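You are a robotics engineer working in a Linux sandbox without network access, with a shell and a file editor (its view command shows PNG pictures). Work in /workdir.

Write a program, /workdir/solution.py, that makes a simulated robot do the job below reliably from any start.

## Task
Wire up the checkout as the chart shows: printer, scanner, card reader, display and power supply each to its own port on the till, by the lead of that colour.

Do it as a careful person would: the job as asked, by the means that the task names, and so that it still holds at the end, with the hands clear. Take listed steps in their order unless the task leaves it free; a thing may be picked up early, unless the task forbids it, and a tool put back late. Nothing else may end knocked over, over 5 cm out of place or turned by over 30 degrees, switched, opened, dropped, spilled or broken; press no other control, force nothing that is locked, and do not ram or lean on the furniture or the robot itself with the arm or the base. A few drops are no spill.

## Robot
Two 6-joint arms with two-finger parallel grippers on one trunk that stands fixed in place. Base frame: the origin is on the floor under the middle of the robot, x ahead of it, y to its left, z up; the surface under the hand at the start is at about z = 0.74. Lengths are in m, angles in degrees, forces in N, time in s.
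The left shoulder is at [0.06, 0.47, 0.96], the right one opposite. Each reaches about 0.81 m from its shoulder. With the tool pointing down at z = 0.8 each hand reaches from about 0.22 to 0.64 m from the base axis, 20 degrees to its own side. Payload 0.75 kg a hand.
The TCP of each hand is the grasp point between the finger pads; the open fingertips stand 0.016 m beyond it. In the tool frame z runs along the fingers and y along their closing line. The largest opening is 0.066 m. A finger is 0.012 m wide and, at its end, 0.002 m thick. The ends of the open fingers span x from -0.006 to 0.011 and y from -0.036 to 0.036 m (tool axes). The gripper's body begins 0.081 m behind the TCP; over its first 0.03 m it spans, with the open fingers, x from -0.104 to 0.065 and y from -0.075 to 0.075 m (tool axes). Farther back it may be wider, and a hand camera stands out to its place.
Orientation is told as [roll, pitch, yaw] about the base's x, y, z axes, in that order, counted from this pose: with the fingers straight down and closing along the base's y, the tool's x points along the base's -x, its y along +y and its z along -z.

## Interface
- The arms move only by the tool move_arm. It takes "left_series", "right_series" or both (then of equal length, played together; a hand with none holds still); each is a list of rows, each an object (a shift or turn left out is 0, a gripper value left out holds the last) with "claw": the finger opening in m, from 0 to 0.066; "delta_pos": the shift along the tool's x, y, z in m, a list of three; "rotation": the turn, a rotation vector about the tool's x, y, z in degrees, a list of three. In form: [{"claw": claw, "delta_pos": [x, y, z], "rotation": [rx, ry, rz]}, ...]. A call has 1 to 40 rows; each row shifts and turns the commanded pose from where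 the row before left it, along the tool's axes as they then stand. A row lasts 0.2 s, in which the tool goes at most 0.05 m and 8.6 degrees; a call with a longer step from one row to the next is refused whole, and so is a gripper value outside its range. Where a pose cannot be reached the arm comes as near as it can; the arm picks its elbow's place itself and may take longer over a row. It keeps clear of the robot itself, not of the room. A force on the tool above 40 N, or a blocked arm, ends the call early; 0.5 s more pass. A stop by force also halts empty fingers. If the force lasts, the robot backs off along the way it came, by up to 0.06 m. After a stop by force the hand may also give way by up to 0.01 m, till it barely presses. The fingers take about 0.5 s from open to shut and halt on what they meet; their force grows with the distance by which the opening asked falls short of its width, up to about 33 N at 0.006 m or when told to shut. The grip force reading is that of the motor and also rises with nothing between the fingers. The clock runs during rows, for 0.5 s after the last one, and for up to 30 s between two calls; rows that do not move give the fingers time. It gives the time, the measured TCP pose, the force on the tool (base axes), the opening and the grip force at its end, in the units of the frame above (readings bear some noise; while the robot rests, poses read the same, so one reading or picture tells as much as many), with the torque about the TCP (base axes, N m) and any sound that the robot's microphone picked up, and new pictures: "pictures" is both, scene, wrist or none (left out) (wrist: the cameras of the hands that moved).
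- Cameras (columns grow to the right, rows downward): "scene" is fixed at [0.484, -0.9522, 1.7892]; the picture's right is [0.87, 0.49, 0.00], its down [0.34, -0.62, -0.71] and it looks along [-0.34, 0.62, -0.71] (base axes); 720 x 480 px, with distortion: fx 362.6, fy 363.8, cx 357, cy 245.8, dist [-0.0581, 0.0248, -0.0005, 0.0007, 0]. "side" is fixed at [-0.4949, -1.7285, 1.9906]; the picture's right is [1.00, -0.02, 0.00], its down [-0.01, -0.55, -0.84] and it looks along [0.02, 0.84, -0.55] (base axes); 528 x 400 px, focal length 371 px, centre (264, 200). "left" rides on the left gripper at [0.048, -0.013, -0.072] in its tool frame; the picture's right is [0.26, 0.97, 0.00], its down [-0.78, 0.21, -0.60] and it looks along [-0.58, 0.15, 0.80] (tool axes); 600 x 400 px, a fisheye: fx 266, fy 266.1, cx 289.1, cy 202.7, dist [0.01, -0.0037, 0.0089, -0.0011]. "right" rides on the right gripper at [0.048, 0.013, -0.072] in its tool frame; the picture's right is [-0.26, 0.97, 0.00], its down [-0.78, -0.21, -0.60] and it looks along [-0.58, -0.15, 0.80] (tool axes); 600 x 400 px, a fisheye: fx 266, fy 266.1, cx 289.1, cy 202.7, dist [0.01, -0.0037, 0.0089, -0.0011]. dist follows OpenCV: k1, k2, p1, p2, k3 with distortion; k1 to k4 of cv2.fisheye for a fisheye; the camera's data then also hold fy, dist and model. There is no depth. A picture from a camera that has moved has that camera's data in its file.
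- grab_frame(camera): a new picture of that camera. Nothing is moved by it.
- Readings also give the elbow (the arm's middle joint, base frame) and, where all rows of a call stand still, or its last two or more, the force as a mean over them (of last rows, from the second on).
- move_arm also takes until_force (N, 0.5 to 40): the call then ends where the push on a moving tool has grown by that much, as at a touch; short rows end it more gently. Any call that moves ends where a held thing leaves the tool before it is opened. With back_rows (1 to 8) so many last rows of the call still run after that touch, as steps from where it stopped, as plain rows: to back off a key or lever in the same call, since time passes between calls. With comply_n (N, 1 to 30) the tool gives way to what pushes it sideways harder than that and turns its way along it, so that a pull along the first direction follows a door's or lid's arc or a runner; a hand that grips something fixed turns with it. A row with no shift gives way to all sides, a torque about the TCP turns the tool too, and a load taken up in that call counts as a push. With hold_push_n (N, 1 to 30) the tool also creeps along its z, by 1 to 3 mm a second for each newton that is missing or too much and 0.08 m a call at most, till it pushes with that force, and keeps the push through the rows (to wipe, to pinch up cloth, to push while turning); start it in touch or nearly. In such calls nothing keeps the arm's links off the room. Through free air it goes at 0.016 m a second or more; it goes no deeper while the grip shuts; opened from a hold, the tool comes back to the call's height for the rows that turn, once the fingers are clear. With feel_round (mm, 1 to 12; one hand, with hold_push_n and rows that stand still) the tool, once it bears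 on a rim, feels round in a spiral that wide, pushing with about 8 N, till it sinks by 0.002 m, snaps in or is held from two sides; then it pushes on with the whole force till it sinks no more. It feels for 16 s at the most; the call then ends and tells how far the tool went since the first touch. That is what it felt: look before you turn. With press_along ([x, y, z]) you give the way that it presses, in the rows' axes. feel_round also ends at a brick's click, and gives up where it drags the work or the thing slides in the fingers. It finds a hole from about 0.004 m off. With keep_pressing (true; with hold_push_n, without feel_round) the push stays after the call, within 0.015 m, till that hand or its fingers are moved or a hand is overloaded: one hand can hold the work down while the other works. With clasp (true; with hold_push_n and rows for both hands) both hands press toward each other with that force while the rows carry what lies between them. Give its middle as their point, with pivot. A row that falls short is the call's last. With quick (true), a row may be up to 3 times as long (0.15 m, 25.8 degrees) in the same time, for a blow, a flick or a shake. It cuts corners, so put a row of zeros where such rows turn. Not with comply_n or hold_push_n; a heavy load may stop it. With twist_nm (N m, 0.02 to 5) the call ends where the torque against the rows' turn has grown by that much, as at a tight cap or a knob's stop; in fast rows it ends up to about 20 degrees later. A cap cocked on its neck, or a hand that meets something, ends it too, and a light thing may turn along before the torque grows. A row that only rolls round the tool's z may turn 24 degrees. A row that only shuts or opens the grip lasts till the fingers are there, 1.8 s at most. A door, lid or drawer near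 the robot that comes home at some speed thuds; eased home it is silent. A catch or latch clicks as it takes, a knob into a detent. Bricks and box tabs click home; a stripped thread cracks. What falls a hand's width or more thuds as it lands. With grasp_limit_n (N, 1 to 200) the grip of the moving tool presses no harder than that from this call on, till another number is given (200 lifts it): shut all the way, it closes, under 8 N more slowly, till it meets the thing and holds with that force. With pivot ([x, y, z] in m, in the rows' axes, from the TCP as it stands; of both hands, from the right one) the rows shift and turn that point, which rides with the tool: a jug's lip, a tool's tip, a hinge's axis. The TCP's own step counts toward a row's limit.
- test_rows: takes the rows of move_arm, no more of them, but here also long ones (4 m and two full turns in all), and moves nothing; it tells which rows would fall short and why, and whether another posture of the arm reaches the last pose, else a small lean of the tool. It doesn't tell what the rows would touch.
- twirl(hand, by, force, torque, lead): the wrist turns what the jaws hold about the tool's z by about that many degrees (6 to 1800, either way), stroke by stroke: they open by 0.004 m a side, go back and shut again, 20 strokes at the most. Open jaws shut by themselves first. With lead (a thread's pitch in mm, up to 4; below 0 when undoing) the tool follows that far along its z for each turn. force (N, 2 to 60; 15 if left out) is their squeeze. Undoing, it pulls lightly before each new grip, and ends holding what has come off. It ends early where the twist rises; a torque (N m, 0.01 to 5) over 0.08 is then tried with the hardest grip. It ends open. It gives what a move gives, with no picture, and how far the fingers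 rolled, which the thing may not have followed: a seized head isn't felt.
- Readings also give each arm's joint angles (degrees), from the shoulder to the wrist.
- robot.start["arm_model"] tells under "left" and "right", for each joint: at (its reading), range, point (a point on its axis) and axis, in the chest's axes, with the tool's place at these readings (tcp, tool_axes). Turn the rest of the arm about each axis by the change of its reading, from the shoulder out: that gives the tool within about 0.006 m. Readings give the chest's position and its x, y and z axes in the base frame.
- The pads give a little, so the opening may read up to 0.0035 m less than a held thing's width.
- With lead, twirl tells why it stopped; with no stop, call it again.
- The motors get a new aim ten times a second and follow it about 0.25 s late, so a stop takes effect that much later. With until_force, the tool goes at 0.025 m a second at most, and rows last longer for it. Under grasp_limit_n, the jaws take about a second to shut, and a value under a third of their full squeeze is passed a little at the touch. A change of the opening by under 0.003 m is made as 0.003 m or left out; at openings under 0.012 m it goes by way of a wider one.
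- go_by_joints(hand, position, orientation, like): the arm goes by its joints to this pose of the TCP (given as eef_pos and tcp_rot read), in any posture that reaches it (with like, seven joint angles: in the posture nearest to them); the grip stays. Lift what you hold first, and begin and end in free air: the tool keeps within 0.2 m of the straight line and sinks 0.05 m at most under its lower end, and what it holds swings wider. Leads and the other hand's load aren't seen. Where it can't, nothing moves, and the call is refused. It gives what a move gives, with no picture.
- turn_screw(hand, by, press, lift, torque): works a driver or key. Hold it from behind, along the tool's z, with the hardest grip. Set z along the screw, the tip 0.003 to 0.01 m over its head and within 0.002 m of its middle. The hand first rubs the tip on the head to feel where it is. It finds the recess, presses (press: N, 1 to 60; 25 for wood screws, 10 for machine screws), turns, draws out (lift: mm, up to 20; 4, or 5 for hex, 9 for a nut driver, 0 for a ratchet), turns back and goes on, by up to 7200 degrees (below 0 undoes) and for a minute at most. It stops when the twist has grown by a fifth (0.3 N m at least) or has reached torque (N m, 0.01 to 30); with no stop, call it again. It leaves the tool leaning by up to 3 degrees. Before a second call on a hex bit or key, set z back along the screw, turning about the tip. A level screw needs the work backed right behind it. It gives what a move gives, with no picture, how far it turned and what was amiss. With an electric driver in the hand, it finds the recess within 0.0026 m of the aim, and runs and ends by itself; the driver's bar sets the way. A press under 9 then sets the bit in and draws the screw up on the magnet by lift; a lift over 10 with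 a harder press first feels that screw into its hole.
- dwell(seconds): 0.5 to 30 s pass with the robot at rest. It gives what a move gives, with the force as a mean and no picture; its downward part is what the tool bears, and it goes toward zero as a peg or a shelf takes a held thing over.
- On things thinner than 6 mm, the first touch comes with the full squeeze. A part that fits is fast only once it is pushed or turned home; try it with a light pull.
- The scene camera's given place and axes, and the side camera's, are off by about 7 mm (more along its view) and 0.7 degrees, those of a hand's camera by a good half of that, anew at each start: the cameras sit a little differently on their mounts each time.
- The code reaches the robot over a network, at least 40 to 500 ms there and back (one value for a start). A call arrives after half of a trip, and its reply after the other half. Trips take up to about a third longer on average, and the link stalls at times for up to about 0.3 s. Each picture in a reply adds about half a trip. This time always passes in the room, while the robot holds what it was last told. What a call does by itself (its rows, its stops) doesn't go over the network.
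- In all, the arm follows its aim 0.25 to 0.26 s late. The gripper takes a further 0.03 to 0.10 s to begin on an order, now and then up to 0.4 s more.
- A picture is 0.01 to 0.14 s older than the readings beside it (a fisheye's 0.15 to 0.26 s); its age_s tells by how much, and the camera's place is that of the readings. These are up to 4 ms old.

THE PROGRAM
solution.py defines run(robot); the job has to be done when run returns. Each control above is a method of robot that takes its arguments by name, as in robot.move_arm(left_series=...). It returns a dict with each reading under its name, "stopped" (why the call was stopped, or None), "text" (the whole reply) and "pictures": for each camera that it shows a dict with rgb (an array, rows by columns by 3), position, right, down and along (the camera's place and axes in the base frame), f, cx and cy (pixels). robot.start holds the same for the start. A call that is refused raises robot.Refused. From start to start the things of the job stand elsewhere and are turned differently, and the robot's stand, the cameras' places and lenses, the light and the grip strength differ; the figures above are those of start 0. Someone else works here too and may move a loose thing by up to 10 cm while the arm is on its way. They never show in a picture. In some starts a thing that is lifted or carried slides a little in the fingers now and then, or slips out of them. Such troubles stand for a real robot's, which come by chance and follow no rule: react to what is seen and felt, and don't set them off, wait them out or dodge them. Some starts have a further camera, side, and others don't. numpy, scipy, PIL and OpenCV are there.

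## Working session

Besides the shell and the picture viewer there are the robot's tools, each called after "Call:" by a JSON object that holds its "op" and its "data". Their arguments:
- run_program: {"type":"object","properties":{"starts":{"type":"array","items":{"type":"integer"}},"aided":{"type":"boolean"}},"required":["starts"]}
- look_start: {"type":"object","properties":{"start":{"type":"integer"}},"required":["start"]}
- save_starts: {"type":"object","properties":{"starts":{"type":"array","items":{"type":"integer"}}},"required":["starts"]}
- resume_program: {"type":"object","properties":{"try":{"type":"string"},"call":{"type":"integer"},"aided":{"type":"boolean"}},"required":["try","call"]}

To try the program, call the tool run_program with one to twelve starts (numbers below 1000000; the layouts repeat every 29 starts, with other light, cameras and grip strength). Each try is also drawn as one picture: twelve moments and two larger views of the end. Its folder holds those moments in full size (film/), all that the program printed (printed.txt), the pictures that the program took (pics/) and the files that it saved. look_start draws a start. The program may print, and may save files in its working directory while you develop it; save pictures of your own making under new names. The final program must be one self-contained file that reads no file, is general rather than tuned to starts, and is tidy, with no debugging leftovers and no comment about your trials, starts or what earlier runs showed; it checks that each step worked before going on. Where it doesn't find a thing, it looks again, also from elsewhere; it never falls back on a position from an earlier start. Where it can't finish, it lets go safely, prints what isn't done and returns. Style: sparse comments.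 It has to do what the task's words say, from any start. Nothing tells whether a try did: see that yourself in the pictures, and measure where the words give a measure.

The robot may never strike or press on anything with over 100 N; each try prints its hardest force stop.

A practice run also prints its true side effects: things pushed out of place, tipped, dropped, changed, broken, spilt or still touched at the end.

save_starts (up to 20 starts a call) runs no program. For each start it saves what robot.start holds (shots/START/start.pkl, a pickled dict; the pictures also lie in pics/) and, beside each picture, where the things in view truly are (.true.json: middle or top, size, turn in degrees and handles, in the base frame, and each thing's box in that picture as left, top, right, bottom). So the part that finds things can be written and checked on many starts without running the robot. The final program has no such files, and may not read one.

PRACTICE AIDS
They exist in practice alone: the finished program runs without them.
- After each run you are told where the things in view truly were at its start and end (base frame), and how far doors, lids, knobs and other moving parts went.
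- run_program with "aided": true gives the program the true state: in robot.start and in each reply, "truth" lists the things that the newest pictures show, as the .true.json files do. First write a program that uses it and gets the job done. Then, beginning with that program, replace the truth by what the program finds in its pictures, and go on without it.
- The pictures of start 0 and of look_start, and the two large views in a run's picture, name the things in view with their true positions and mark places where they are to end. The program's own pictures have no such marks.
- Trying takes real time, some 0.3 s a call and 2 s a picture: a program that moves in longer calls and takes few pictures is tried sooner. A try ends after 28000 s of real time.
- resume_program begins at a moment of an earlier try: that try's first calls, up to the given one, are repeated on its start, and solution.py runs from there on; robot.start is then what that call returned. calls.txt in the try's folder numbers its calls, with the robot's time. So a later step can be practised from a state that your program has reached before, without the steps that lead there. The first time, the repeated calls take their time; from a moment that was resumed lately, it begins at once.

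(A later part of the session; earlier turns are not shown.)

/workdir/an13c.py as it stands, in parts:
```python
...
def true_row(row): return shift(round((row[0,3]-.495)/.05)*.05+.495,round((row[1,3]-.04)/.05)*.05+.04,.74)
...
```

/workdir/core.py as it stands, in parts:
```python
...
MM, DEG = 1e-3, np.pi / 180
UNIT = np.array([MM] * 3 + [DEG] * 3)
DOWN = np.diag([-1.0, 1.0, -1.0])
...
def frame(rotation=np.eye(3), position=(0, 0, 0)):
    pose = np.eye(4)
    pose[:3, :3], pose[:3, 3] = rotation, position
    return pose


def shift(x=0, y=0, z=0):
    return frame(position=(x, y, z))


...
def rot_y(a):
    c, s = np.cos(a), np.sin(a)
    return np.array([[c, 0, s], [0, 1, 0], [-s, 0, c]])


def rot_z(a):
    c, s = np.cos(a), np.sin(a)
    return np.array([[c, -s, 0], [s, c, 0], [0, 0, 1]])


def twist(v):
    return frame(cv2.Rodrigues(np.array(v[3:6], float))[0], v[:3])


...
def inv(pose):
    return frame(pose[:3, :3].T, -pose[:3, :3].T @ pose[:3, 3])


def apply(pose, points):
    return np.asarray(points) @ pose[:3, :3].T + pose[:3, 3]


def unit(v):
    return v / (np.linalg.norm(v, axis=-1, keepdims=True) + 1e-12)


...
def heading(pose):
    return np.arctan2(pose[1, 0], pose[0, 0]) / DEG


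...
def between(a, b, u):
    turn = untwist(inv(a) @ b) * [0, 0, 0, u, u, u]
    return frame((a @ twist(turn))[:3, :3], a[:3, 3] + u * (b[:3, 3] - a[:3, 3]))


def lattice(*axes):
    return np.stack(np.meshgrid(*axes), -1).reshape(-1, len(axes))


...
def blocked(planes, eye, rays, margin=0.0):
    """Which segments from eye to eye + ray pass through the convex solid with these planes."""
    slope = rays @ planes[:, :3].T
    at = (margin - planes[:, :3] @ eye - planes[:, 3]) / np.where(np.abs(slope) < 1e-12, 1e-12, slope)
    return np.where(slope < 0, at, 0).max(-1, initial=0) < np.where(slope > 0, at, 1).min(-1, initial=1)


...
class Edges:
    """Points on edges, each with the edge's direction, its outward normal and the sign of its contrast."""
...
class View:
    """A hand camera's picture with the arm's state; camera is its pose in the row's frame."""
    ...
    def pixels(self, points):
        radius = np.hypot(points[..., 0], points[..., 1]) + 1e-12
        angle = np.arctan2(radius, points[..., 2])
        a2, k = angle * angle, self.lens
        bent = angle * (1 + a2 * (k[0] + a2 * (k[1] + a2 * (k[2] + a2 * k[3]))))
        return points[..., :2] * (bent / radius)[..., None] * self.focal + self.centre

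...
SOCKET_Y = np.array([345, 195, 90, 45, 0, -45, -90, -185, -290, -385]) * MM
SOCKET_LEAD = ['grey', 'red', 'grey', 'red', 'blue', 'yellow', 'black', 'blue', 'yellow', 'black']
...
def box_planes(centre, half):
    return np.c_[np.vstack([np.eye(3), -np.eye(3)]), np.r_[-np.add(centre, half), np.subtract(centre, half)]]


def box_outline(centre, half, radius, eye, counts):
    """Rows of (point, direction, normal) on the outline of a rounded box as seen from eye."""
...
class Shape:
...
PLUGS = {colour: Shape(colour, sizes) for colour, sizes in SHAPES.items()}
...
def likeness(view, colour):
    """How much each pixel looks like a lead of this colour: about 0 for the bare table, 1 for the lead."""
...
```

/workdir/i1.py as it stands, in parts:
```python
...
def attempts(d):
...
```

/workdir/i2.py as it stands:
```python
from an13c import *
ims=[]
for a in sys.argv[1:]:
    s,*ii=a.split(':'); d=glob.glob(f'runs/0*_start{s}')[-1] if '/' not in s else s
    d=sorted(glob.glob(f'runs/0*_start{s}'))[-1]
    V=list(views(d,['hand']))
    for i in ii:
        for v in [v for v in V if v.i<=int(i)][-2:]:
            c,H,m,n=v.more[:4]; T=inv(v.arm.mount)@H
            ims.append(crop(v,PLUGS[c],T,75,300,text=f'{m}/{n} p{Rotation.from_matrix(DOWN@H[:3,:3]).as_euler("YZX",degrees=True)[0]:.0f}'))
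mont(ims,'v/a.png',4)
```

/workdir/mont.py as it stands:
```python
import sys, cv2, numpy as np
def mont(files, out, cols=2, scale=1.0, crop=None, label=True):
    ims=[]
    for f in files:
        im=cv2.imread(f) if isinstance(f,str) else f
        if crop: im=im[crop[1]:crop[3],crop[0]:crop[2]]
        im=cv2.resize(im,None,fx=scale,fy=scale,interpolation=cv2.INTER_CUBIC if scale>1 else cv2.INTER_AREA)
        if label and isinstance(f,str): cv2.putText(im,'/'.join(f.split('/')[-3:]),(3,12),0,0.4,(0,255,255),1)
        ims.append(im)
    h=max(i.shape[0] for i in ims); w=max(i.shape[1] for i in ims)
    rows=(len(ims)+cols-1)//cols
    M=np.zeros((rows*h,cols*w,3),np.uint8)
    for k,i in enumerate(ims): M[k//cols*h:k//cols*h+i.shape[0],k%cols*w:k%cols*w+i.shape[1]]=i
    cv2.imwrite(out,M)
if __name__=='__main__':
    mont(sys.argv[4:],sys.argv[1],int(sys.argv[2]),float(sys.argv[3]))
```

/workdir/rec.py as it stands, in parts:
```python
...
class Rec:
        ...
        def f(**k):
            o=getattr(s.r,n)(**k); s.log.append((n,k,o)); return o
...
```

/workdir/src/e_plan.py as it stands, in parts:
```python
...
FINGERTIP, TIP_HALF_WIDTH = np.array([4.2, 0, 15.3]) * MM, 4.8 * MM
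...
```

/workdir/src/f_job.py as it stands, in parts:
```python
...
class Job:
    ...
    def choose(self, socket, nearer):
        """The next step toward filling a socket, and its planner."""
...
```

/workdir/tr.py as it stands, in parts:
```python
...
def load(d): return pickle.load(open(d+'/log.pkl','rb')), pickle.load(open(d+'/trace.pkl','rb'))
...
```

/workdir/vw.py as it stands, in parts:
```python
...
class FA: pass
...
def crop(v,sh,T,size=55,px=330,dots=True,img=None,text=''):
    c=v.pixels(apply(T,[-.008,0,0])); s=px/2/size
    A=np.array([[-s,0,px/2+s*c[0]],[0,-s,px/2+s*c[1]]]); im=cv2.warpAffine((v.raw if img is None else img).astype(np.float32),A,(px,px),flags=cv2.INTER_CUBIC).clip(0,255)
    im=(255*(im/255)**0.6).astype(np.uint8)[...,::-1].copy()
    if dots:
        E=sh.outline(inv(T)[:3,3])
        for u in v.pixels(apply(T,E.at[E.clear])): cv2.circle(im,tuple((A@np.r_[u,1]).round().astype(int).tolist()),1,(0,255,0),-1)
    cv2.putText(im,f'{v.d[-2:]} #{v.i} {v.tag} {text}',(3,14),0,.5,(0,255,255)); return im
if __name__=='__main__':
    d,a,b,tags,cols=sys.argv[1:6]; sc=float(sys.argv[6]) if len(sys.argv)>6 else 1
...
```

View /workdir/v/a.png

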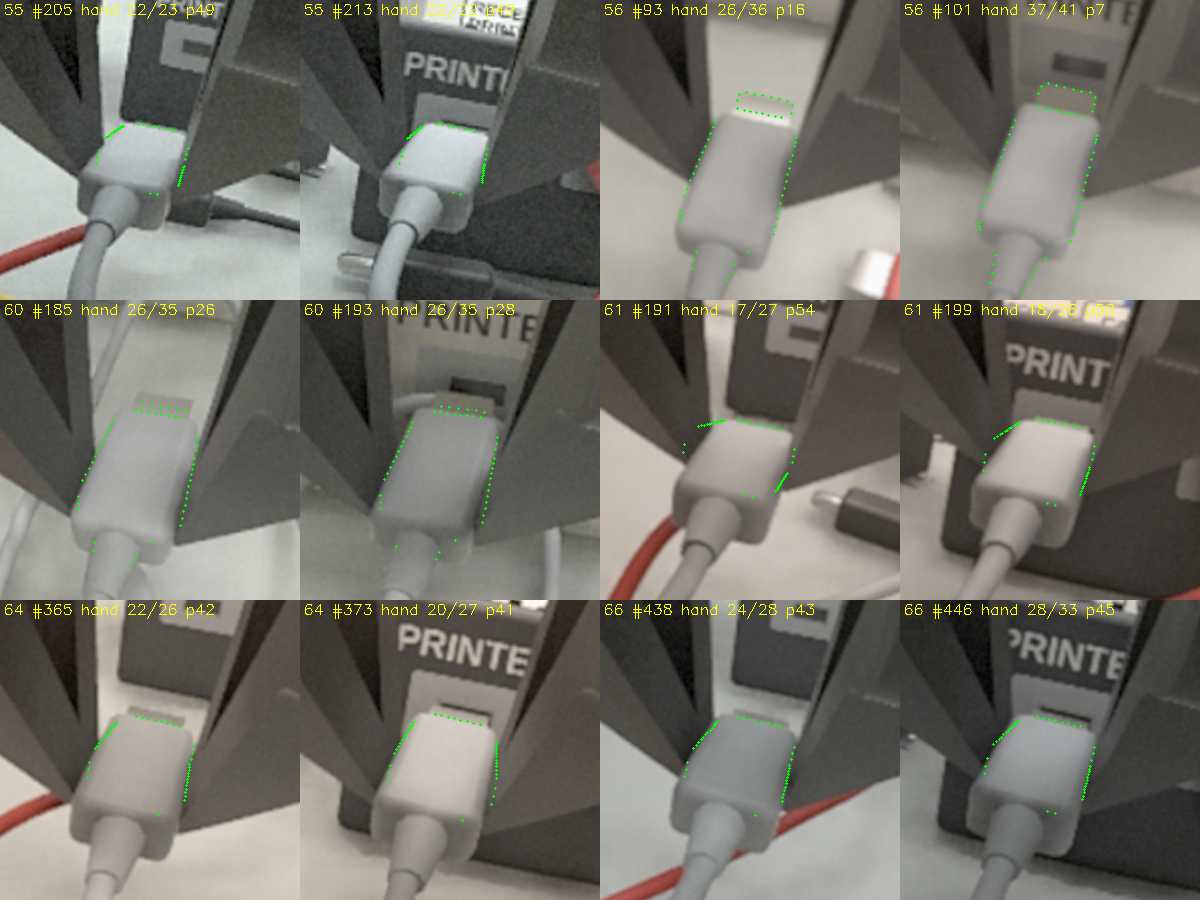

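```bash
cd /workdir; cat > i3.py <<'E'
from i1 import *
R=[]
for d in sorted(sum((glob.glob(a) for a in sys.argv[1:]),[])):
    for a in attempts(d):
        if a['pre'] is None or abs(a['pre'][2])>2 or abs(a['pre'][1])>2: continue
        h=a['hand']; held=h[7]; e=Rotation.from_matrix(DOWN@held[:3,:3]).as_euler('YZX',degrees=True)
        sh=PLUGS[SOCKET_LEAD[a['k']]]
        tip=apply(inv(held),FINGERTIP)*1000+[15,0,0]
        P=a['P']; dep=np.array([p[0][0] for p in P])-sh.nose*1000; f=[p[1][0] for p in P]
        at=lambda F: np.interp(F,f,dep) if max(f)>=F-.1 else np.nan
        if at(9)<-6.3: continue
        R.append((sh.colour if sh.colour!='grey' else 'red',tip[2],f"{d[-2:]} #{P[0][4]:<4} {a['k']} {a['arm'][0]} tip {tip[0]:5.1f} {tip[2]:5.1f} p{e[0]:.0f} r{e[2]:.0f} o{a['op']:.1f} off {P[0][0][1:].round(1)} "+' '.join(f'{at(F):.1f}' for F in (9,15,21,27))+f" {a['out']} {f[-1]:.0f} z{P[-1][0][2]:.1f} y{P[-1][0][1]:.1f}"))
for r in sorted(R): print(r[0][:3],r[2])
E
python i3.py 'runs/016*'
```

```text
bla 66 #169  6 r tip   5.5  -3.6 p23 r-1 o-0.8 off [-0.5 -0.5] -6.0 -4.2 -1.3 nan OK 22 z-0.7 y-1.0
bla 64 #123  9 r tip  -0.4  -3.1 p16 r-1 o-0.7 off [-0.  -0.2] -5.7 -4.1 0.3 nan OK 21 z-0.4 y0.1
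bla 58 #104  6 r tip  -0.0  -2.7 p25 r0 o-0.7 off [0.1 0.1] -6.1 -3.9 nan nan OK 20 z0.0 y0.2
bla 60 #530  6 r tip   1.2  -1.9 p28 r1 o-0.6 off [-0.1 -0.4] -3.7 -2.5 nan nan OK 17 z-0.4 y0.9
bla 59 #124  9 r tip  -0.9  -1.6 p16 r1 o-0.8 off [0.3 0.7] -6.1 -2.8 nan nan OK 18 z0.4 y0.6
bla 61 #555  6 l tip   1.7  -1.3 p25 r-0 o-0.5 off [ 0.2 -0.2] -3.2 nan nan nan OK 15 z-0.6 y0.3
bla 64 #83   6 r tip   0.6  -1.2 p21 r-0 o-0.7 off [0.3 0.4] -5.1 -2.4 nan nan OK 18 z0.2 y0.9
bla 57 #119  9 r tip   0.8  -1.1 p28 r-0 o-0.8 off [-0.   0.3] -6.2 -5.1 -1.5 nan OK 24 z-0.2 y0.3
bla 62 #515  6 r tip  -4.9  -0.9 p40 r-0 o-0.8 off [ 0.9 -0.3] -1.7 -0.8 -0.0 nan OK 23 z0.7 y1.9
bla 66 #81   6 r tip  -4.9  -0.9 p40 r-0 o-0.8 off [ 0.1 -0.9] -4.2 -2.8 -0.7 -0.3 x 28 z0.4 y0.4
bla 63 #81   6 r tip   0.1  -0.6 p30 r-0 o-0.6 off [ 0.8 -0.7] -4.7 -3.2 0.2 nan OK 22 z-0.6 y1.4
bla 65 #379  6 r tip   0.1   0.2 p40 r-0 o-0.7 off [ 0.  -1.2] -4.4 -2.0 nan nan OK 18 z-1.4 y0.0
bla 59 #85   6 r tip   0.6   1.5 p28 r-0 o-0.6 off [0.6 0.1] -5.1 0.3 nan nan OK 15 z0.5 y0.8
bla 66 #212  9 r tip  -1.1   3.3 p25 r1 o-0.8 off [ 0.1 -0.3] -4.1 0.3 nan nan OK 15 z0.1 y-0.1
blu 64 #668  4 r tip  -1.3  -4.0 p25 r-0 o-1.1 off [-0.2  0.1] -6.0 -4.2 -0.0 nan OK 21 z0.2 y0.7
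blu 57 #666  4 l tip  -1.0  -3.7 p25 r1 o-1.0 off [ 0.2 -0.1] -5.2 -1.3 nan nan OK 18 z-0.2 y0.0
blu 61 #456  4 l tip  -0.0  -3.0 p25 r0 o-1.1 off [ 0.5 -0.4] -5.7 -3.6 nan nan OK 21 z-0.7 y0.5
blu 57 #610  7 r tip  -1.8   0.2 p18 r-1 o-1.0 off [-0.2 -1.2] -5.4 -2.9 nan nan OK 18 z-0.4 y-0.2
red 64 #177  1 l tip   0.8  -3.1 p11 r1 o-1.4 off [-1. -0.] -5.6 -3.7 1.0 nan OK 21 z-0.2 y0.0
red 57 #220  1 l tip   0.2  -3.1 p22 r1 o-1.4 off [-0.8 -0.1] -5.2 -2.7 nan nan OK 18 z-0.2 y-0.4
red 55 #80   1 l tip   0.8  -2.0 p23 r-2 o-1.3 off [-0.3  0. ] -5.4 -3.1 1.0 nan OK 21 z0.0 y-0.3
red 62 #106  1 l tip  -0.1  -2.0 p17 r-0 o-1.4 off [0.  0.9] -3.7 -1.8 nan nan OK 18 z0.7 y-0.1
red 66 #296  3 l tip   1.2  -2.0 p26 r0 o-1.4 off [-1.3 -0.8] -5.2 -0.7 nan nan OK 15 z-0.8 y-0.2
red 59 #163  1 l tip   0.6  -1.7 p26 r0 o-1.2 off [-0.1 -0.2] -3.7 -0.6 nan nan OK 15 z-0.1 y0.6
red 63 #381  1 l tip   0.8  -1.7 p26 r0 o-1.4 off [-0.9  0.3] -6.3 -4.4 nan nan OK 18 z0.4 y0.4
red 62 #328  0 l tip   0.9  -1.7 p15 r0 o-1.3 off [-0.5 -0.6] -4.4 -2.7 nan nan OK 18 z-0.3 y0.2
red 59 #200  3 l tip   1.0  -1.6 p25 r-0 o-1.2 off [-0.8 -0.2] -4.6 0.8 nan nan OK 15 z-0.3 y0.7
red 61 #125  3 l tip  -1.1  -1.5 p27 r1 o-1.3 off [-0.7 -0.5] -4.9 -2.2 nan nan OK 18 z-0.7 y0.9
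red 59 #371  2 l tip  -0.8  -1.5 p22 r-1 o-1.1 off [-0.3  0. ] -3.7 1.5 nan nan OK 15 z-0.2 y0.5
red 55 #465  0 l tip  -7.3  -1.2 p16 r-1 o-1.2 off [-0.4 -0.1] -3.9 -2.2 1.9 nan OK 21 z-0.4 y-0.0
red 66 #257  1 l tip   0.8  -1.1 p25 r-1 o-1.4 off [-0.6 -0.2] -4.8 -3.6 1.1 nan OK 21 z-0.4 y-0.0
red 56 #471  0 l tip   0.5  -1.0 p16 r-0 o-1.4 off [0.4 0.4] -3.8 -2.8 -2.4 -1.4 x 32 z0.0 y-0.1
red 64 #216  3 l tip  -4.3  -0.2 p24 r-0 o-1.4 off [-0.6 -0.1] -4.2 -1.6 nan nan OK 18 z-0.2 y0.3
red 65 #244  2 l tip  -2.1  -0.2 p26 r1 o-1.4 off [-0.8  0.5] -4.7 -4.6 -4.2 -4.1 x 29 z-0.5 y-0.3
red 59 #313  0 l tip   6.3  -0.1 p19 r1 o-1.1 off [ 0.5 -0.1] -5.5 -3.6 0.8 nan OK 21 z-0.1 y0.5
red 62 #78   1 l tip  -0.7   0.0 p18 r1 o-1.4 off [0.  0.2] -3.2 -2.4 -1.2 0.1 x 32 z5.6 y0.5
red 62 #147  3 l tip   6.5   0.1 p23 r0 o-1.4 off [-0.8 -0.5] -5.1 -2.5 nan nan OK 18 z-0.4 y0.3
red 58 #489  3 l tip   0.1   0.1 p31 r1 o-1.2 off [-0.7 -0.6] -4.9 -2.7 nan nan OK 18 z-0.3 y-0.6
red 63 #420  3 l tip  -5.0   0.3 p35 r-1 o-1.4 off [-0.1 -0.9] -3.3 2.0 nan nan OK 15 z-1.3 y1.4
red 65 #277  2 l tip  -2.7   0.4 p26 r1 o-1.4 off [ 4.9 -0.7] -4.0 -3.9 -3.7 -3.2 x 30 z6.2 y1.5
red 58 #412  1 l tip  -0.4   0.4 p21 r0 o-1.2 off [ 1.2 -0.1] -3.4 -2.4 -1.7 -0.9 x 31 z6.1 y-1.3
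red 66 #733  2 l tip   2.2   0.8 p20 r1 o-1.3 off [-1.  -1.5] -4.1 -3.3 -1.8 1.8 OK 27 z-0.5 y-0.3
red 57 #398  0 l tip  -9.9   0.8 p21 r-0 o-1.3 off [ 0.4 -0. ] -3.8 0.3 nan nan OK 15 z1.5 y0.0
red 59 #277  0 l tip   4.2   0.9 p13 r2 o-1.1 off [0.3 0.3] -4.0 -3.8 -3.6 -1.8 x 30 z0.5 y0.3
red 63 #276  1 l tip  -3.5   1.4 p21 r-0 o-1.4 off [0.5 1. ] -2.3 -2.0 -1.1 -0.6 x 32 z0.2 y1.4
red 66 #380  0 l tip  -2.6   1.5 p17 r2 o-1.3 off [-0.6 -0.9] -3.8 -1.9 -1.5 11.3 x 27 z5.5 y0.2
red 57 #260  3 l tip   0.7   1.5 p15 r-0 o-1.4 off [-0.9 -0.3] -4.9 -2.3 nan nan OK 18 z-0.4 y0.2
red 63 #320  1 l tip  -4.0   2.0 p22 r-0 o-1.4 off [ 1.3 -0.7] -1.4 -1.0 0.0 0.3 x 31 z-1.1 y1.2
red 58 #555  0 l tip  -4.2   2.2 p17 r-1 o-1.1 off [-1.  -0.3] -5.2 -2.0 -0.5 nan x 24 z2.1 y-0.4
red 58 #347  1 l tip   9.9   2.3 p12 r2 o-1.2 off [-1.3 -0. ] -4.6 -4.4 -3.0 -2.6 x 31 z-0.1 y-1.9
red 56 #142  0 l tip   2.2   2.4 p14 r1 o-1.4 off [-0.5 -0.4] -4.1 -2.5 -1.9 -0.6 x 32 z1.6 y-0.3
red 58 #313  1 l tip   9.8   2.5 p9 r1 o-1.2 off [ 0.6 -0.6] -5.8 -4.7 -4.7 -4.6 x 30 z-0.5 y-1.5
red 65 #321  2 l tip   5.4   2.7 p50 r-0 o-1.4 off [ 1.6 -1.5] 0.3 1.4 5.2 nan OK 21 z-1.4 y2.2
red 60 #121  0 l tip  -2.8   3.9 p11 r3 o-1.1 off [-0.5  0.6] -5.2 -3.5 0.3 6.1 x 27 z1.3 y0.6
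red 56 #248  0 l tip   7.4   4.2 p24 r2 o-1.4 off [ 0.8 -0.1] -4.1 -4.0 -3.2 1.1 x 30 z1.4 y0.0
red 56 #290  0 l tip  11.2   4.6 p21 r1 o-1.4 off [-0.9 -0.6] -5.0 -4.2 -3.2 -3.0 x 32 z0.0 y-0.5
yel 61 #711  5 l tip   1.3  -2.4 p26 r0 o-1.2 off [-1.3 -0.5] -4.8 -0.4 nan nan OK 15 z-0.9 y-0.1
yel 59 #585  8 r tip  -8.0   1.2 p21 r-2 o-1.4 off [ 0.6 -0.2] -4.8 -3.6 1.1 nan OK 21 z1.1 y-0.2
```

```bash
cd /workdir; cat > i4.py <<'E'
from i1 import *
R=[]
for d in sorted(sum((glob.glob(a) for a in sys.argv[1:]),[])):
    L,T=load(d); al={}; last=None
    for t in T:
        if t[0]=='view': last=t[3]
        if t[0]=='align': al[last]=t
    cal=[t for t in T if t[0]=='cal'][0]
    for a in attempts(d):
        if a['pre'] is None or abs(a['pre'][2])>2 or abs(a['pre'][1])>2: continue
        h=a['hand']; held=h[7]; e=Rotation.from_matrix(DOWN@held[:3,:3]).as_euler('YZX',degrees=True)
        sh=PLUGS[SOCKET_LEAD[a['k']]]; mount=cal[2][a['arm']=='right'][2]
        if h[3] not in al: continue
        hand=h[4]@inv(mount)@twist(al[h[3]][1]*UNIT); est=hand@held
        cen=(apply(est,[(sh.nose-sh.length-.01)/2,0,0])-[0,SOCKET_Y[a['k']],.04])*1000
        err=cen-a['pre'][0]
        tip=apply(inv(held),FINGERTIP)*1000+[15,0,0]
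        P=a['P']; dep=np.array([p[0][0] for p in P])-sh.nose*1000; f=[p[1][0] for p in P]
        at=lambda F: np.interp(F,f,dep) if max(f)>=F-.1 else np.nan
        R.append((sh.colour if sh.colour!='grey' else 'red',tip[2]+err[2],f"{d[-2:]} #{P[0][4]:<4} {a['k']} {a['arm'][0]} tip {tip[0]+err[0]:5.1f} {tip[2]+err[2]:5.1f} err {err} p{e[0]:.0f} r{e[2]:.0f} {h[8]}/{h[9]} off {P[0][0][1:].round(1)} true z {P[0][0][2]-err[2]:.1f} "+' '.join(f'{at(F)-err[0]:.1f}' for F in (9,15,21,27))+f" {a['out']} {f[-1]:.0f} "))
for r in sorted(R):
    if r[0]=='red': print(r[2])
E
python i4.py 'runs/016*'
```

```text
64 #177  1 l tip   1.1  -3.1 err [ 0.4 -0.1 -0. ] p11 r1 38/41 off [-1. -0.] true z 0.0 -6.0 -4.1 0.6 nan OK 21 
62 #328  0 l tip   1.7  -2.8 err [ 0.8 -0.6 -1.1] p15 r0 32/39 off [-0.5 -0.6] true z 0.5 -5.2 -3.5 nan nan OK 18 
57 #220  1 l tip   0.9  -2.6 err [0.7 0.5 0.5] p22 r1 32/35 off [-0.8 -0.1] true z -0.6 -6.0 -3.5 nan nan OK 18 
56 #471  0 l tip   2.4  -2.6 err [ 1.9 -0.4 -1.6] p16 r-0 29/36 off [0.4 0.4] true z 2.0 -5.7 -4.7 -4.3 -3.2 x 32 
55 #80   1 l tip   1.8  -2.4 err [ 0.9  0.3 -0.3] p23 r-2 31/34 off [-0.3  0. ] true z 0.4 -6.4 -4.0 0.1 nan OK 21 
65 #277  2 l tip   2.3  -2.3 err [ 5.   1.5 -2.7] p26 r1 28/33 off [ 4.9 -0.7] true z 1.9 -9.1 -8.9 -8.7 -8.2 x 30 
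66 #733  2 l tip   5.4  -2.3 err [ 3.2  0.7 -3.1] p20 r1 16/36 off [-1.  -1.5] true z 1.6 -7.2 -6.4 -4.9 -1.4 OK 27 
59 #371  2 l tip   0.7  -2.3 err [ 1.5  0.3 -0.9] p22 r-1 25/33 off [-0.3  0. ] true z 0.9 -5.2 -0.0 nan nan OK 15 
62 #78   1 l tip   1.6  -2.3 err [ 2.3  0.7 -2.3] p18 r1 26/35 off [0.  0.2] true z 2.5 -5.6 -4.8 -3.6 -2.2 x 32 
55 #143  3 l tip   1.2  -2.1 err [0.1 0.2 0.7] p26 r-0 28/31 off [-0.9  0.5] true z -0.3 -6.7 -3.5 nan nan OK 18 
58 #412  1 l tip   3.0  -2.1 err [ 3.3  0.5 -2.5] p21 r0 25/37 off [ 1.2 -0.1] true z 2.4 -6.7 -5.7 -5.0 -4.3 x 31 
55 #465  0 l tip  -5.5  -2.0 err [ 1.8  0.  -0.8] p16 r-1 28/30 off [-0.4 -0.1] true z 0.7 -5.7 -4.0 0.1 nan OK 21 
65 #244  2 l tip   2.0  -1.9 err [ 4.1  1.4 -1.8] p26 r1 26/31 off [-0.8  0.5] true z 2.2 -8.8 -8.6 -8.3 -8.2 x 29 
57 #160  1 l tip   1.2  -1.8 err [ 1.4  0.7 -1.2] p29 r0 23/30 off [-1.3 -0.3] true z 0.9 -8.4 -7.9 -7.8 -6.2 x 30 
55 #119  3 l tip   0.7  -1.8 err [0.5 0.7 0.4] p25 r0 24/29 off [-2.1 -1.1] true z -1.4 -8.2 -8.1 nan nan x 15 
61 #125  3 l tip   0.0  -1.8 err [ 1.2  0.7 -0.2] p27 r1 25/31 off [-0.7 -0.5] true z -0.3 -6.0 -3.3 nan nan OK 18 
59 #163  1 l tip   1.3  -1.7 err [0.6 0.2 0.1] p26 r0 25/31 off [-0.1 -0.2] true z -0.3 -4.3 -1.2 nan nan OK 15 
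66 #296  3 l tip   1.2  -1.6 err [-0.1 -0.2  0.4] p26 r0 29/33 off [-1.3 -0.8] true z -1.2 -5.1 -0.7 nan nan OK 15 
56 #529  0 l tip   1.0  -1.4 err [ 0.3 -1.1 -0. ] p20 r0 30/34 off [-0.4 -0.4] true z -0.3 -6.6 -5.0 -4.1 -3.2 OK 32 
62 #106  1 l tip  -0.7  -1.4 err [-0.6  0.4  0.6] p17 r-0 26/35 off [0.  0.9] true z 0.3 -3.1 -1.2 nan nan OK 18 
59 #200  3 l tip   2.0  -1.4 err [1.  0.7 0.2] p25 r-0 25/33 off [-0.8 -0.2] true z -0.4 -5.7 -0.2 nan nan OK 15 
63 #320  1 l tip   0.3  -1.1 err [ 4.3  1.7 -3.1] p22 r-0 27/32 off [ 1.3 -0.7] true z 2.4 -5.7 -5.3 -4.3 -4.1 x 31 
66 #257  1 l tip   2.0  -1.0 err [1.3 0.1 0.1] p25 r-1 27/33 off [-0.6 -0.2] true z -0.2 -6.0 -4.9 -0.2 nan OK 21 
58 #258  1 l tip  11.3  -0.8 err [ 1.3  0.5 -2.7] p2 r1 51/53 off [-0.8 -1.2] true z 1.4 -10.6 -10.3 nan nan x 15 
63 #276  1 l tip  -0.1  -0.7 err [ 3.4  1.2 -2.2] p21 r-0 26/32 off [0.5 1. ] true z 3.1 -5.7 -5.4 -4.5 -4.0 x 32 
63 #381  1 l tip  -0.1  -0.7 err [-0.8 -0.2  1. ] p26 r0 21/30 off [-0.9  0.3] true z -0.7 -5.4 -3.6 nan nan OK 18 
59 #313  0 l tip   7.2  -0.7 err [ 1.  -0.4 -0.6] p19 r1 37/40 off [ 0.5 -0.1] true z 0.4 -6.5 -4.6 -0.2 nan OK 21 
64 #216  3 l tip  -2.6  -0.5 err [ 1.7 -0.1 -0.3] p24 r-0 27/31 off [-0.6 -0.1] true z 0.2 -5.9 -3.3 nan nan OK 18 
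58 #489  3 l tip   1.5  -0.4 err [ 1.3  0.6 -0.5] p31 r1 22/30 off [-0.7 -0.6] true z -0.1 -6.2 -4.0 nan nan OK 18 
62 #147  3 l tip   7.5  -0.4 err [ 1.1 -0.  -0.5] p23 r0 36/38 off [-0.8 -0.5] true z -0.0 -6.2 -3.6 nan nan OK 18 
59 #277  0 l tip   6.0  -0.3 err [ 1.8 -0.  -1.2] p13 r2 35/43 off [0.3 0.3] true z 1.5 -5.7 -5.6 -5.4 -3.6 x 30 
58 #313  1 l tip  11.1  -0.0 err [ 1.3  0.4 -2.5] p9 r1 50/50 off [ 0.6 -0.6] true z 1.9 -7.1 -6.0 -6.0 -5.9 x 30 
58 #225  1 l tip  10.8   0.2 err [ 0.9 -0.3 -2. ] p5 r1 51/52 off [-0.2 -0.6] true z 1.4 -7.8 -7.6 -7.5 -7.6 x 30 
61 #319  0 l tip  -1.5   0.3 err [ 1.5  0.6 -1.3] p16 r0 25/34 off [ 1.8 -0.9] true z 0.4 -8.1 -8.0 -7.8 4.0 x 27 
58 #281  1 l tip  11.4   0.3 err [ 1.5  0.8 -1.7] p4 r1 51/52 off [-1.4  0.9] true z 2.7 -8.7 -8.7 -8.6 -8.5 x 30 
58 #555  0 l tip  -1.2   0.4 err [ 3.1  0.3 -1.7] p17 r-1 25/36 off [-1.  -0.3] true z 1.4 -8.2 -5.0 -3.5 nan x 24 
58 #187  1 l tip   7.2   0.5 err [ 1.2 -0.6 -0.7] p15 r3 36/44 off [0.6 0.3] true z 0.9 -7.7 -5.0 -4.0 -3.3 x 30 
57 #398  0 l tip  -9.3   0.5 err [ 0.6  0.  -0.3] p21 r-0 28/31 off [ 0.4 -0. ] true z 0.3 -4.5 -0.3 nan nan OK 15 
56 #142  0 l tip   4.0   0.6 err [ 1.8 -1.3 -1.7] p14 r1 32/39 off [-0.5 -0.4] true z 1.4 -5.9 -4.3 -3.8 -2.4 x 32 
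58 #347  1 l tip  11.4   0.8 err [ 1.5 -0.1 -1.5] p12 r2 43/49 off [-1.3 -0. ] true z 1.5 -6.0 -5.8 -4.5 -4.1 x 31 
57 #260  3 l tip   1.1   0.9 err [ 0.3  0.5 -0.6] p15 r-0 37/38 off [-0.9 -0.3] true z 0.4 -5.2 -2.6 nan nan OK 18 
66 #380  0 l tip  -0.7   0.9 err [ 2.  -0.4 -0.6] p17 r2 32/36 off [-0.6 -0.9] true z -0.3 -5.8 -3.9 -3.5 9.3 x 27 
63 #420  3 l tip  -5.5   1.1 err [-0.4  0.8  0.8] p35 r-1 14/20 off [-0.1 -0.9] true z -1.7 -2.9 2.4 nan nan OK 15 
61 #85   1 l tip  -1.1   1.5 err [-1.4  0.1  0.8] p40 r-0 22/26 off [-0.4  0.4] true z -0.4 -5.2 -3.8 nan nan OK 18 
56 #248  0 l tip   8.9   2.4 err [ 1.5 -0.2 -1.8] p24 r2 35/44 off [ 0.8 -0.1] true z 1.7 -5.6 -5.5 -4.6 -0.4 x 30 
65 #321  2 l tip  10.0   2.7 err [ 4.6  0.6 -0. ] p50 r-0 20/32 off [ 1.6 -1.5] true z -1.5 -4.3 -3.3 0.6 nan OK 21 
56 #290  0 l tip  12.0   2.8 err [ 0.7 -1.1 -1.8] p21 r1 45/51 off [-0.9 -0.6] true z 1.2 -5.7 -4.9 -4.0 -3.7 x 32 
60 #121  0 l tip  -2.4   3.0 err [ 0.4  0.1 -0.9] p11 r3 32/40 off [-0.5  0.6] true z 1.5 -5.6 -3.8 -0.1 5.7 x 27 
56 #186  0 l tip   7.1   3.0 err [ 0.9 -0.1 -2.7] p9 r2 38/50 off [-0.5 -1.3] true z 1.5 -8.5 -7.8 -7.8 -7.6 x 27 
```

```bash
cd /workdir; sed -i 's/\[-2:\]:/[-N:]:/; s/^ims=\[\]/ims=[]; N=int(sys.argv.pop(1))/; s/,T,75,300,/,T,68,400,/; s/a.png.,4)/a.png'"'"',3)/' i2.py; python i2.py 1 63:320 62:78 58:412 65:244 56:471 66:733 64:177 57:220 63:381
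```

```text
(no output)
```

View /workdir/v/a.png

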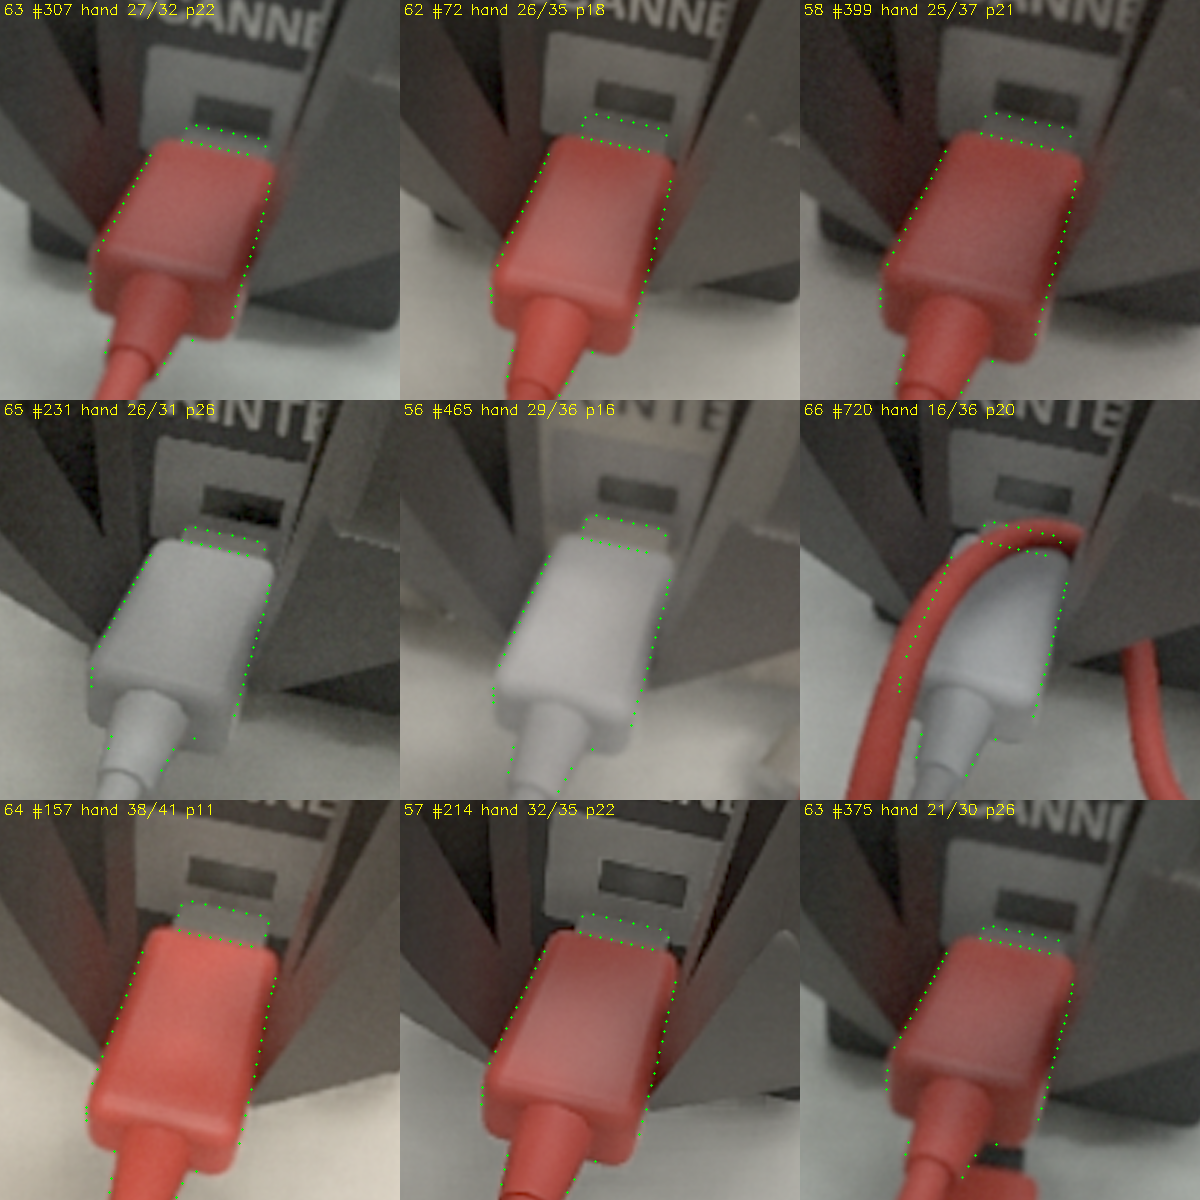

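```bash
cd /workdir; ls runs | cut -c1-3 | sort | uniq -c | tr '\n' ' '; df -h . | tail -1; cat > h1.py <<'E'
from an13c import *
D=[]
for d in sorted(glob.glob('runs/01[3-6]*')):
    try: L,T=load(d)
    except Exception as e: print(d,e); continue
    al={}; last=None
    for t in T:
        if t[0]=='view': last=t[3]
        if t[0]=='align': al[last]=t
    cal=[t for t in T if t[0]=='cal'][0]; row=true_row(cal[1]); pend=[]; prior=None; hold=None; samples=[]
    for t in T:
        if t[0]=='plan': k=t[1]; hold=t[2]; prior=None; pend=[]; samples=[]
        if t[0]=='replan': hold=t[1]
        if t[0]=='step' and t[1]=='p': pend=[]; samples=[]
        if t[0]!='view' or t[1] not in('hand','row'): continue
        _,tag,name,i,cam,op,*more=t; mount=cal[2][name=='right'][2]
        if tag=='hand':
            c=more[0]; pend.append(dict(d=d[5:],i=i,c=c,name=name,mount=mount,op=op,cam=cam,pic=L[i][2]['pictures'][name],old=more[1],score=more[2:4],prior=prior,hold=hold,near=i in al,k=k)); prior=more[1]
        if not pend or i not in al or al[i][2]<.65*al[i][3]: continue
        c=pend[-1]['c']; hand=cam@inv(mount)@twist(al[i][1]*UNIT)
        tr=[(np.linalg.norm(apply(inv(row),x['centre'])-apply(hand,FINGERTIP)),x) for x in L[i][2].get('truth',[]) if x['name']==c+' plug']
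        if not tr or min(tr,key=lambda x:x[0])[0]>.025: continue
        x=min(tr,key=lambda x:x[0])[1]; sh=PLUGS[c]
        p=inv(row)@frame(rot_z(((x['yaw']+180)%180-90)*DEG)@rot_y(-(x['tilt']-90)*DEG),x['centre'])@shift((sh.length+sh.relief-sh.nose)/2)
        samples.append(inv(hand)@p)
        if tag=='hand':
            true=samples[-1]
            if len(samples)>1 and np.linalg.norm((samples[-1]-samples[-2])[:3,3])<.002: true=between(samples[-1],samples[-2],.5)
            for e in pend: e['true']=true; D.append(e)
            pend=[]; samples=[]
pickle.dump(D,open('hand.pkl','wb'))
from collections import Counter
print(len(D),Counter((e['c'],e['name']) for e in D))
E
python h1.py; ls -la hand.pkl
```

```text
      1 003       1 004      12 005       3 006       1 007       4 008       3 009       1 010       2 011       2 012       8 013      12 014       1 015      12 016 /dev/vda        252G  9.3G   72G  12% /Traceback (most recent call last):
  File "/workdir/h1.py", line 10, in <module>
    cal=[t for t in T if t[0]=='cal'][0]; row=true_row(cal[1]); pend=[]; prior=None; hold=None; samples=[]
        ~~~~~~~~~~~~~~~~~~~~~~~~~~~~~^^^
IndexError: list index out of range
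ls: cannot access 'hand.pkl': No such file or directory
```

```bash
cd /workdir; sed -i "s/^    al={}; last=None/    if not T or not any(t[0]=='cal' for t in T): continue\n    al={}; last=None/; s/if t\[0\]=='plan': k=t\[1\]; hold=t\[2\];/if t[0]=='plan': k=t[1]; hold=t[2] if len(t)>2 else None;/; s/pend=\[\]; prior=None; hold=None; samples/k=None; pend=[]; prior=None; hold=None; samples/" h1.py; python h1.py; ls -la hand.pkl
```

```text
641 Counter({('red', 'left'): 166, ('grey', 'left'): 141, ('blue', 'right'): 101, ('black', 'right'): 96, ('yellow', 'left'): 72, ('blue', 'left'): 31, ('yellow', 'right'): 24, ('black', 'left'): 10})
-rw-r--r-- 1 agent agent 462189483 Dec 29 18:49 hand.pkl
```

```bash
cd /workdir; cat > h2.py <<'E'
from vw import *
D=pickle.load(open('hand.pkl','rb')); out=[]
for e in D:
    a=FA(); a.mount=e['mount']; a.q=a.reading=None; a.opening=e['op']; a.pose=lambda:np.eye(4)
    v=View(e['pic'],a); v.camera=e['cam']; likeness(v,e['c'])
    u=v.pixels(apply(inv(a.mount),FINGERTIP)); x0=int(u[0])-110; y0=max(int(u[1])-130,0)
    sl=np.s_[y0:y0+240,x0:x0+220]
    pic=dict(e['pic']); pic['rgb']=pic['rgb'][sl].copy(); pic['cx']-=x0; pic['cy']-=y0
    e['pic']=pic; e['table']=(v.rgb/v.relative)[sl][::10,::10].copy(); out.append(e)
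pickle.dump(out,open('hand2.pkl','wb'))
E
python h2.py; rm hand.pkl; cat > h3.py <<'E'
from vw import *
np.set_printoptions(precision=1,suppress=True,linewidth=250)
D=pickle.load(open('hand2.pkl','rb'))
def mk(e):
    a=FA(); a.mount=e['mount']; a.q=a.reading=None; a.opening=e['op']; a.pose=lambda:np.eye(4); a.name=e['name']
    v=View(e['pic'],a); v.camera=e['cam']; v.relative=v.rgb/cv2.resize(np.nan_to_num(e['table'],nan=100),v.grey.shape[::-1]); v.raw=e['pic']['rgb']; v.d=e['d']; v.i=e['i']; v.tag=''
    return v
def pitch(H): return Rotation.from_matrix(DOWN@H[:3,:3]).as_euler('YZX',degrees=True)[0]
def err(e,H):
    sh=PLUGS[e['c']]; t=inv(e['true'])@H
    return np.r_[(apply(t,[sh.nose,0,0])-[sh.nose,0,0])*1000,-np.arcsin(t[2,0])/DEG,heading(t)]
def report(E,DD=D):
    E=np.array(E)
    for c in PLUGS:
      for near in (False,True):
        m=np.array([e['c']==c and e['near']==near for e in DD]); x=E[m]
        if len(x): print(c.ljust(6),int(near),len(x),'med',np.median(x,0),'mad',1.48*np.median(abs(x-np.median(x,0)),0),'z>1.2:',(abs(x[:,2])>1.2).sum(),'z>2:',(abs(x[:,2])>2).sum(),'y>1.2:',(abs(x[:,1])>1.2).sum(),'p>5:',(abs(x[:,3])>5).sum())
if __name__=='__main__':
    report([err(e,e['old']) for e in D])
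    for c in PLUGS:
      for n in ('left','right'):
        x=np.array([np.r_[apply(e['true'],[-.015,0,0])*1000,Rotation.from_matrix(DOWN@e['true'][:3,:3]).as_euler('YZX',degrees=True)] for e in D if e['c']==c and e['name']==n and e['near']])
        if len(x): print(c,n,len(x),np.median(x,0).round(2),(1.48*np.median(abs(x-np.median(x,0)),0)).round(2))
E
python h3.py
```

```text
grey   0 68 med [ 3.2  0.6 -1.7  1.2  0.7] mad [3.7 0.9 2.3 5.4 1. ] z>1.2: 47 z>2: 36 y>1.2: 24 p>5: 33
grey   1 73 med [ 1.9  0.6 -1.4  0.2  0.6] mad [1.9 0.9 1.6 3.8 1. ] z>1.2: 45 z>2: 34 y>1.2: 26 p>5: 28
red    0 81 med [ 0.8  0.5 -0.2  0.1  0. ] mad [0.7 0.3 0.6 0.7 0.1] z>1.2: 13 z>2: 6 y>1.2: 0 p>5: 9
red    1 85 med [ 0.4  0.3  0.2  0.1 -0.1] mad [1.2 0.4 0.8 1.2 0.5] z>1.2: 9 z>2: 3 y>1.2: 2 p>5: 7
blue   0 65 med [ 0.2  0.2 -0.4  1.1 -0.1] mad [1.1 0.5 0.6 1.6 0.3] z>1.2: 12 z>2: 5 y>1.2: 5 p>5: 8
blue   1 67 med [ 0.1  0.2 -0.3  1.4 -0.1] mad [1.6 0.6 1.  2.1 0.5] z>1.2: 13 z>2: 8 y>1.2: 7 p>5: 7
yellow 0 48 med [ 0.2  0.2  0.2  0.2 -0.1] mad [0.9 0.4 0.6 1.2 0.2] z>1.2: 4 z>2: 1 y>1.2: 0 p>5: 0
yellow 1 48 med [-0.2  0.2  0.4  0.9  0. ] mad [1.1 0.4 0.5 1.  0.3] z>1.2: 1 z>2: 0 y>1.2: 1 p>5: 0
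black  0 52 med [ 0.5  0.2  0.4 -1.2  0.1] mad [1.2 0.6 1.1 2.1 0.6] z>1.2: 16 z>2: 9 y>1.2: 15 p>5: 15
black  1 54 med [ 0.7  0.2  0.  -0.9  0. ] mad [1.1 0.8 0.9 1.9 0.8] z>1.2: 19 z>2: 12 y>1.2: 16 p>5: 10
grey left 73 [ 5.5 -0.1 12.6 23.2  0.1  0.2] [2.9 0.4 2.6 9.8 0.8 0.8]
red left 85 [ 4.8 -0.2 13.8 24.9  0.5  0.2] [1.3 0.3 1.3 3.2 0.5 0.6]
blue left 16 [ 4.1 -0.4 12.3 16.5  0.   0.3] [ 0.9  0.2  0.5 19.2  0.5  1.3]
blue right 51 [ 5.6 -0.3 12.7 25.4  0.1 -0.3] [1.6 0.3 2.3 8.1 0.5 0.8]
yellow left 36 [ 4.6 -0.2 14.  29.2  0.  -0.1] [2.2 0.3 1.4 6.  0.3 0.4]
yellow right 12 [ 5.6 -0.3 13.1 22.2 -0.2 -0.1] [1.2 0.3 0.8 2.8 0.4 0.5]
black left 5 [ 4.  -0.1 12.4 24.5  0.1 -1.2] [0.6 0.1 1.2 0.5 0.3 0.8]
black right 49 [ 4.4 -0.3 12.9 25.1  0.1  0.1] [1.9 0.2 1.7 6.8 0.6 1.1]/workdir/h2.py:9: RuntimeWarning: invalid value encountered in divide
  e['pic']=pic; e['table']=(v.rgb/v.relative)[sl][::10,::10].copy(); out.append(e)
```

```bash
cd /workdir; cat > h4.py <<'E'
from h3 import *
def corner_outline(centre,half,radius,eye,count=12):
    rows=[]; inner=np.subtract(half,radius)
    for signs in lattice((1,-1),(1,-1),(1,-1)):
        middle=centre+inner*signs; ray=unit(middle-eye); a=unit(np.cross(ray,[1,0,0])); b=np.cross(ray,a)
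        for t in np.arange(count)*2*np.pi/count+.1:
            out=a*np.cos(t)+b*np.sin(t)
            if (out*signs>=0).all(): rows.append((middle+radius*out,np.cross(ray,out),out))
    return rows
def outline2(self,eye):
    body=box_outline(self.centre,self.half,self.radius,eye,(12,6,3))+corner_outline(self.centre,self.half,self.radius,eye,18)
    nose=box_outline((self.nose/2,0,0),(self.nose/2,*self.nose_half),0.999*self.nose_half[0]*self.round,eye,(3,1,0) if self.round else (4,6,1))
    if self.round: nose+=corner_outline(np.array((self.nose/2,0,0)),(self.nose/2,*self.nose_half),0.999*self.nose_half[0],eye,8)[:0]
    relief=[]
    for u in np.linspace(0.15,0.85,5):
        middle=np.array([-self.length-u*self.relief,0,0]); out=unit(np.cross([1,0,0],middle-eye))
        relief+=[(middle+s*out*np.interp(u,(0,1),self.relief_radii),(1,0,0),s*out) for s in (1,-1)]
    edges=Edges([(*row,-1) for row in body+relief]+[(*row,0) for row in nose])
    edges.part=part=np.repeat([0,1,2],[len(body),len(relief),len(nose)])
    rays=edges.at-eye
    cone=box_planes((-self.length-self.relief,0,0),(self.relief,3.6*MM,3*MM))
    edges.clear=~np.choose(part,[blocked(cone,eye,2*rays),blocked(self.body,eye,2*rays,-0.8*MM),blocked(self.body,eye,2*rays,-0.6*MM)])
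    return edges
if __name__=='__main__':
    Shape.outline=outline2
    c,n0,step=sys.argv[1],int(sys.argv[2]),int(sys.argv[3]); ims=[]
    for e in [e for e in D if e['c']==c][n0::step][:12]:
        H=e['true'].copy(); p=pitch(H); mid=apply(H,[-.015,0,0])*[1,0,1]
        H=frame(DOWN@rot_y(p*DEG),mid)@shift(.015)
        v=mk(e); ims.append(crop(v,PLUGS[c],inv(e['mount'])@H,68,300,text=f'p{p:.0f}'))
    mont(ims,'v/a.png',4)
E
python h4.py grey 0 11
```

```text
(no output)
```

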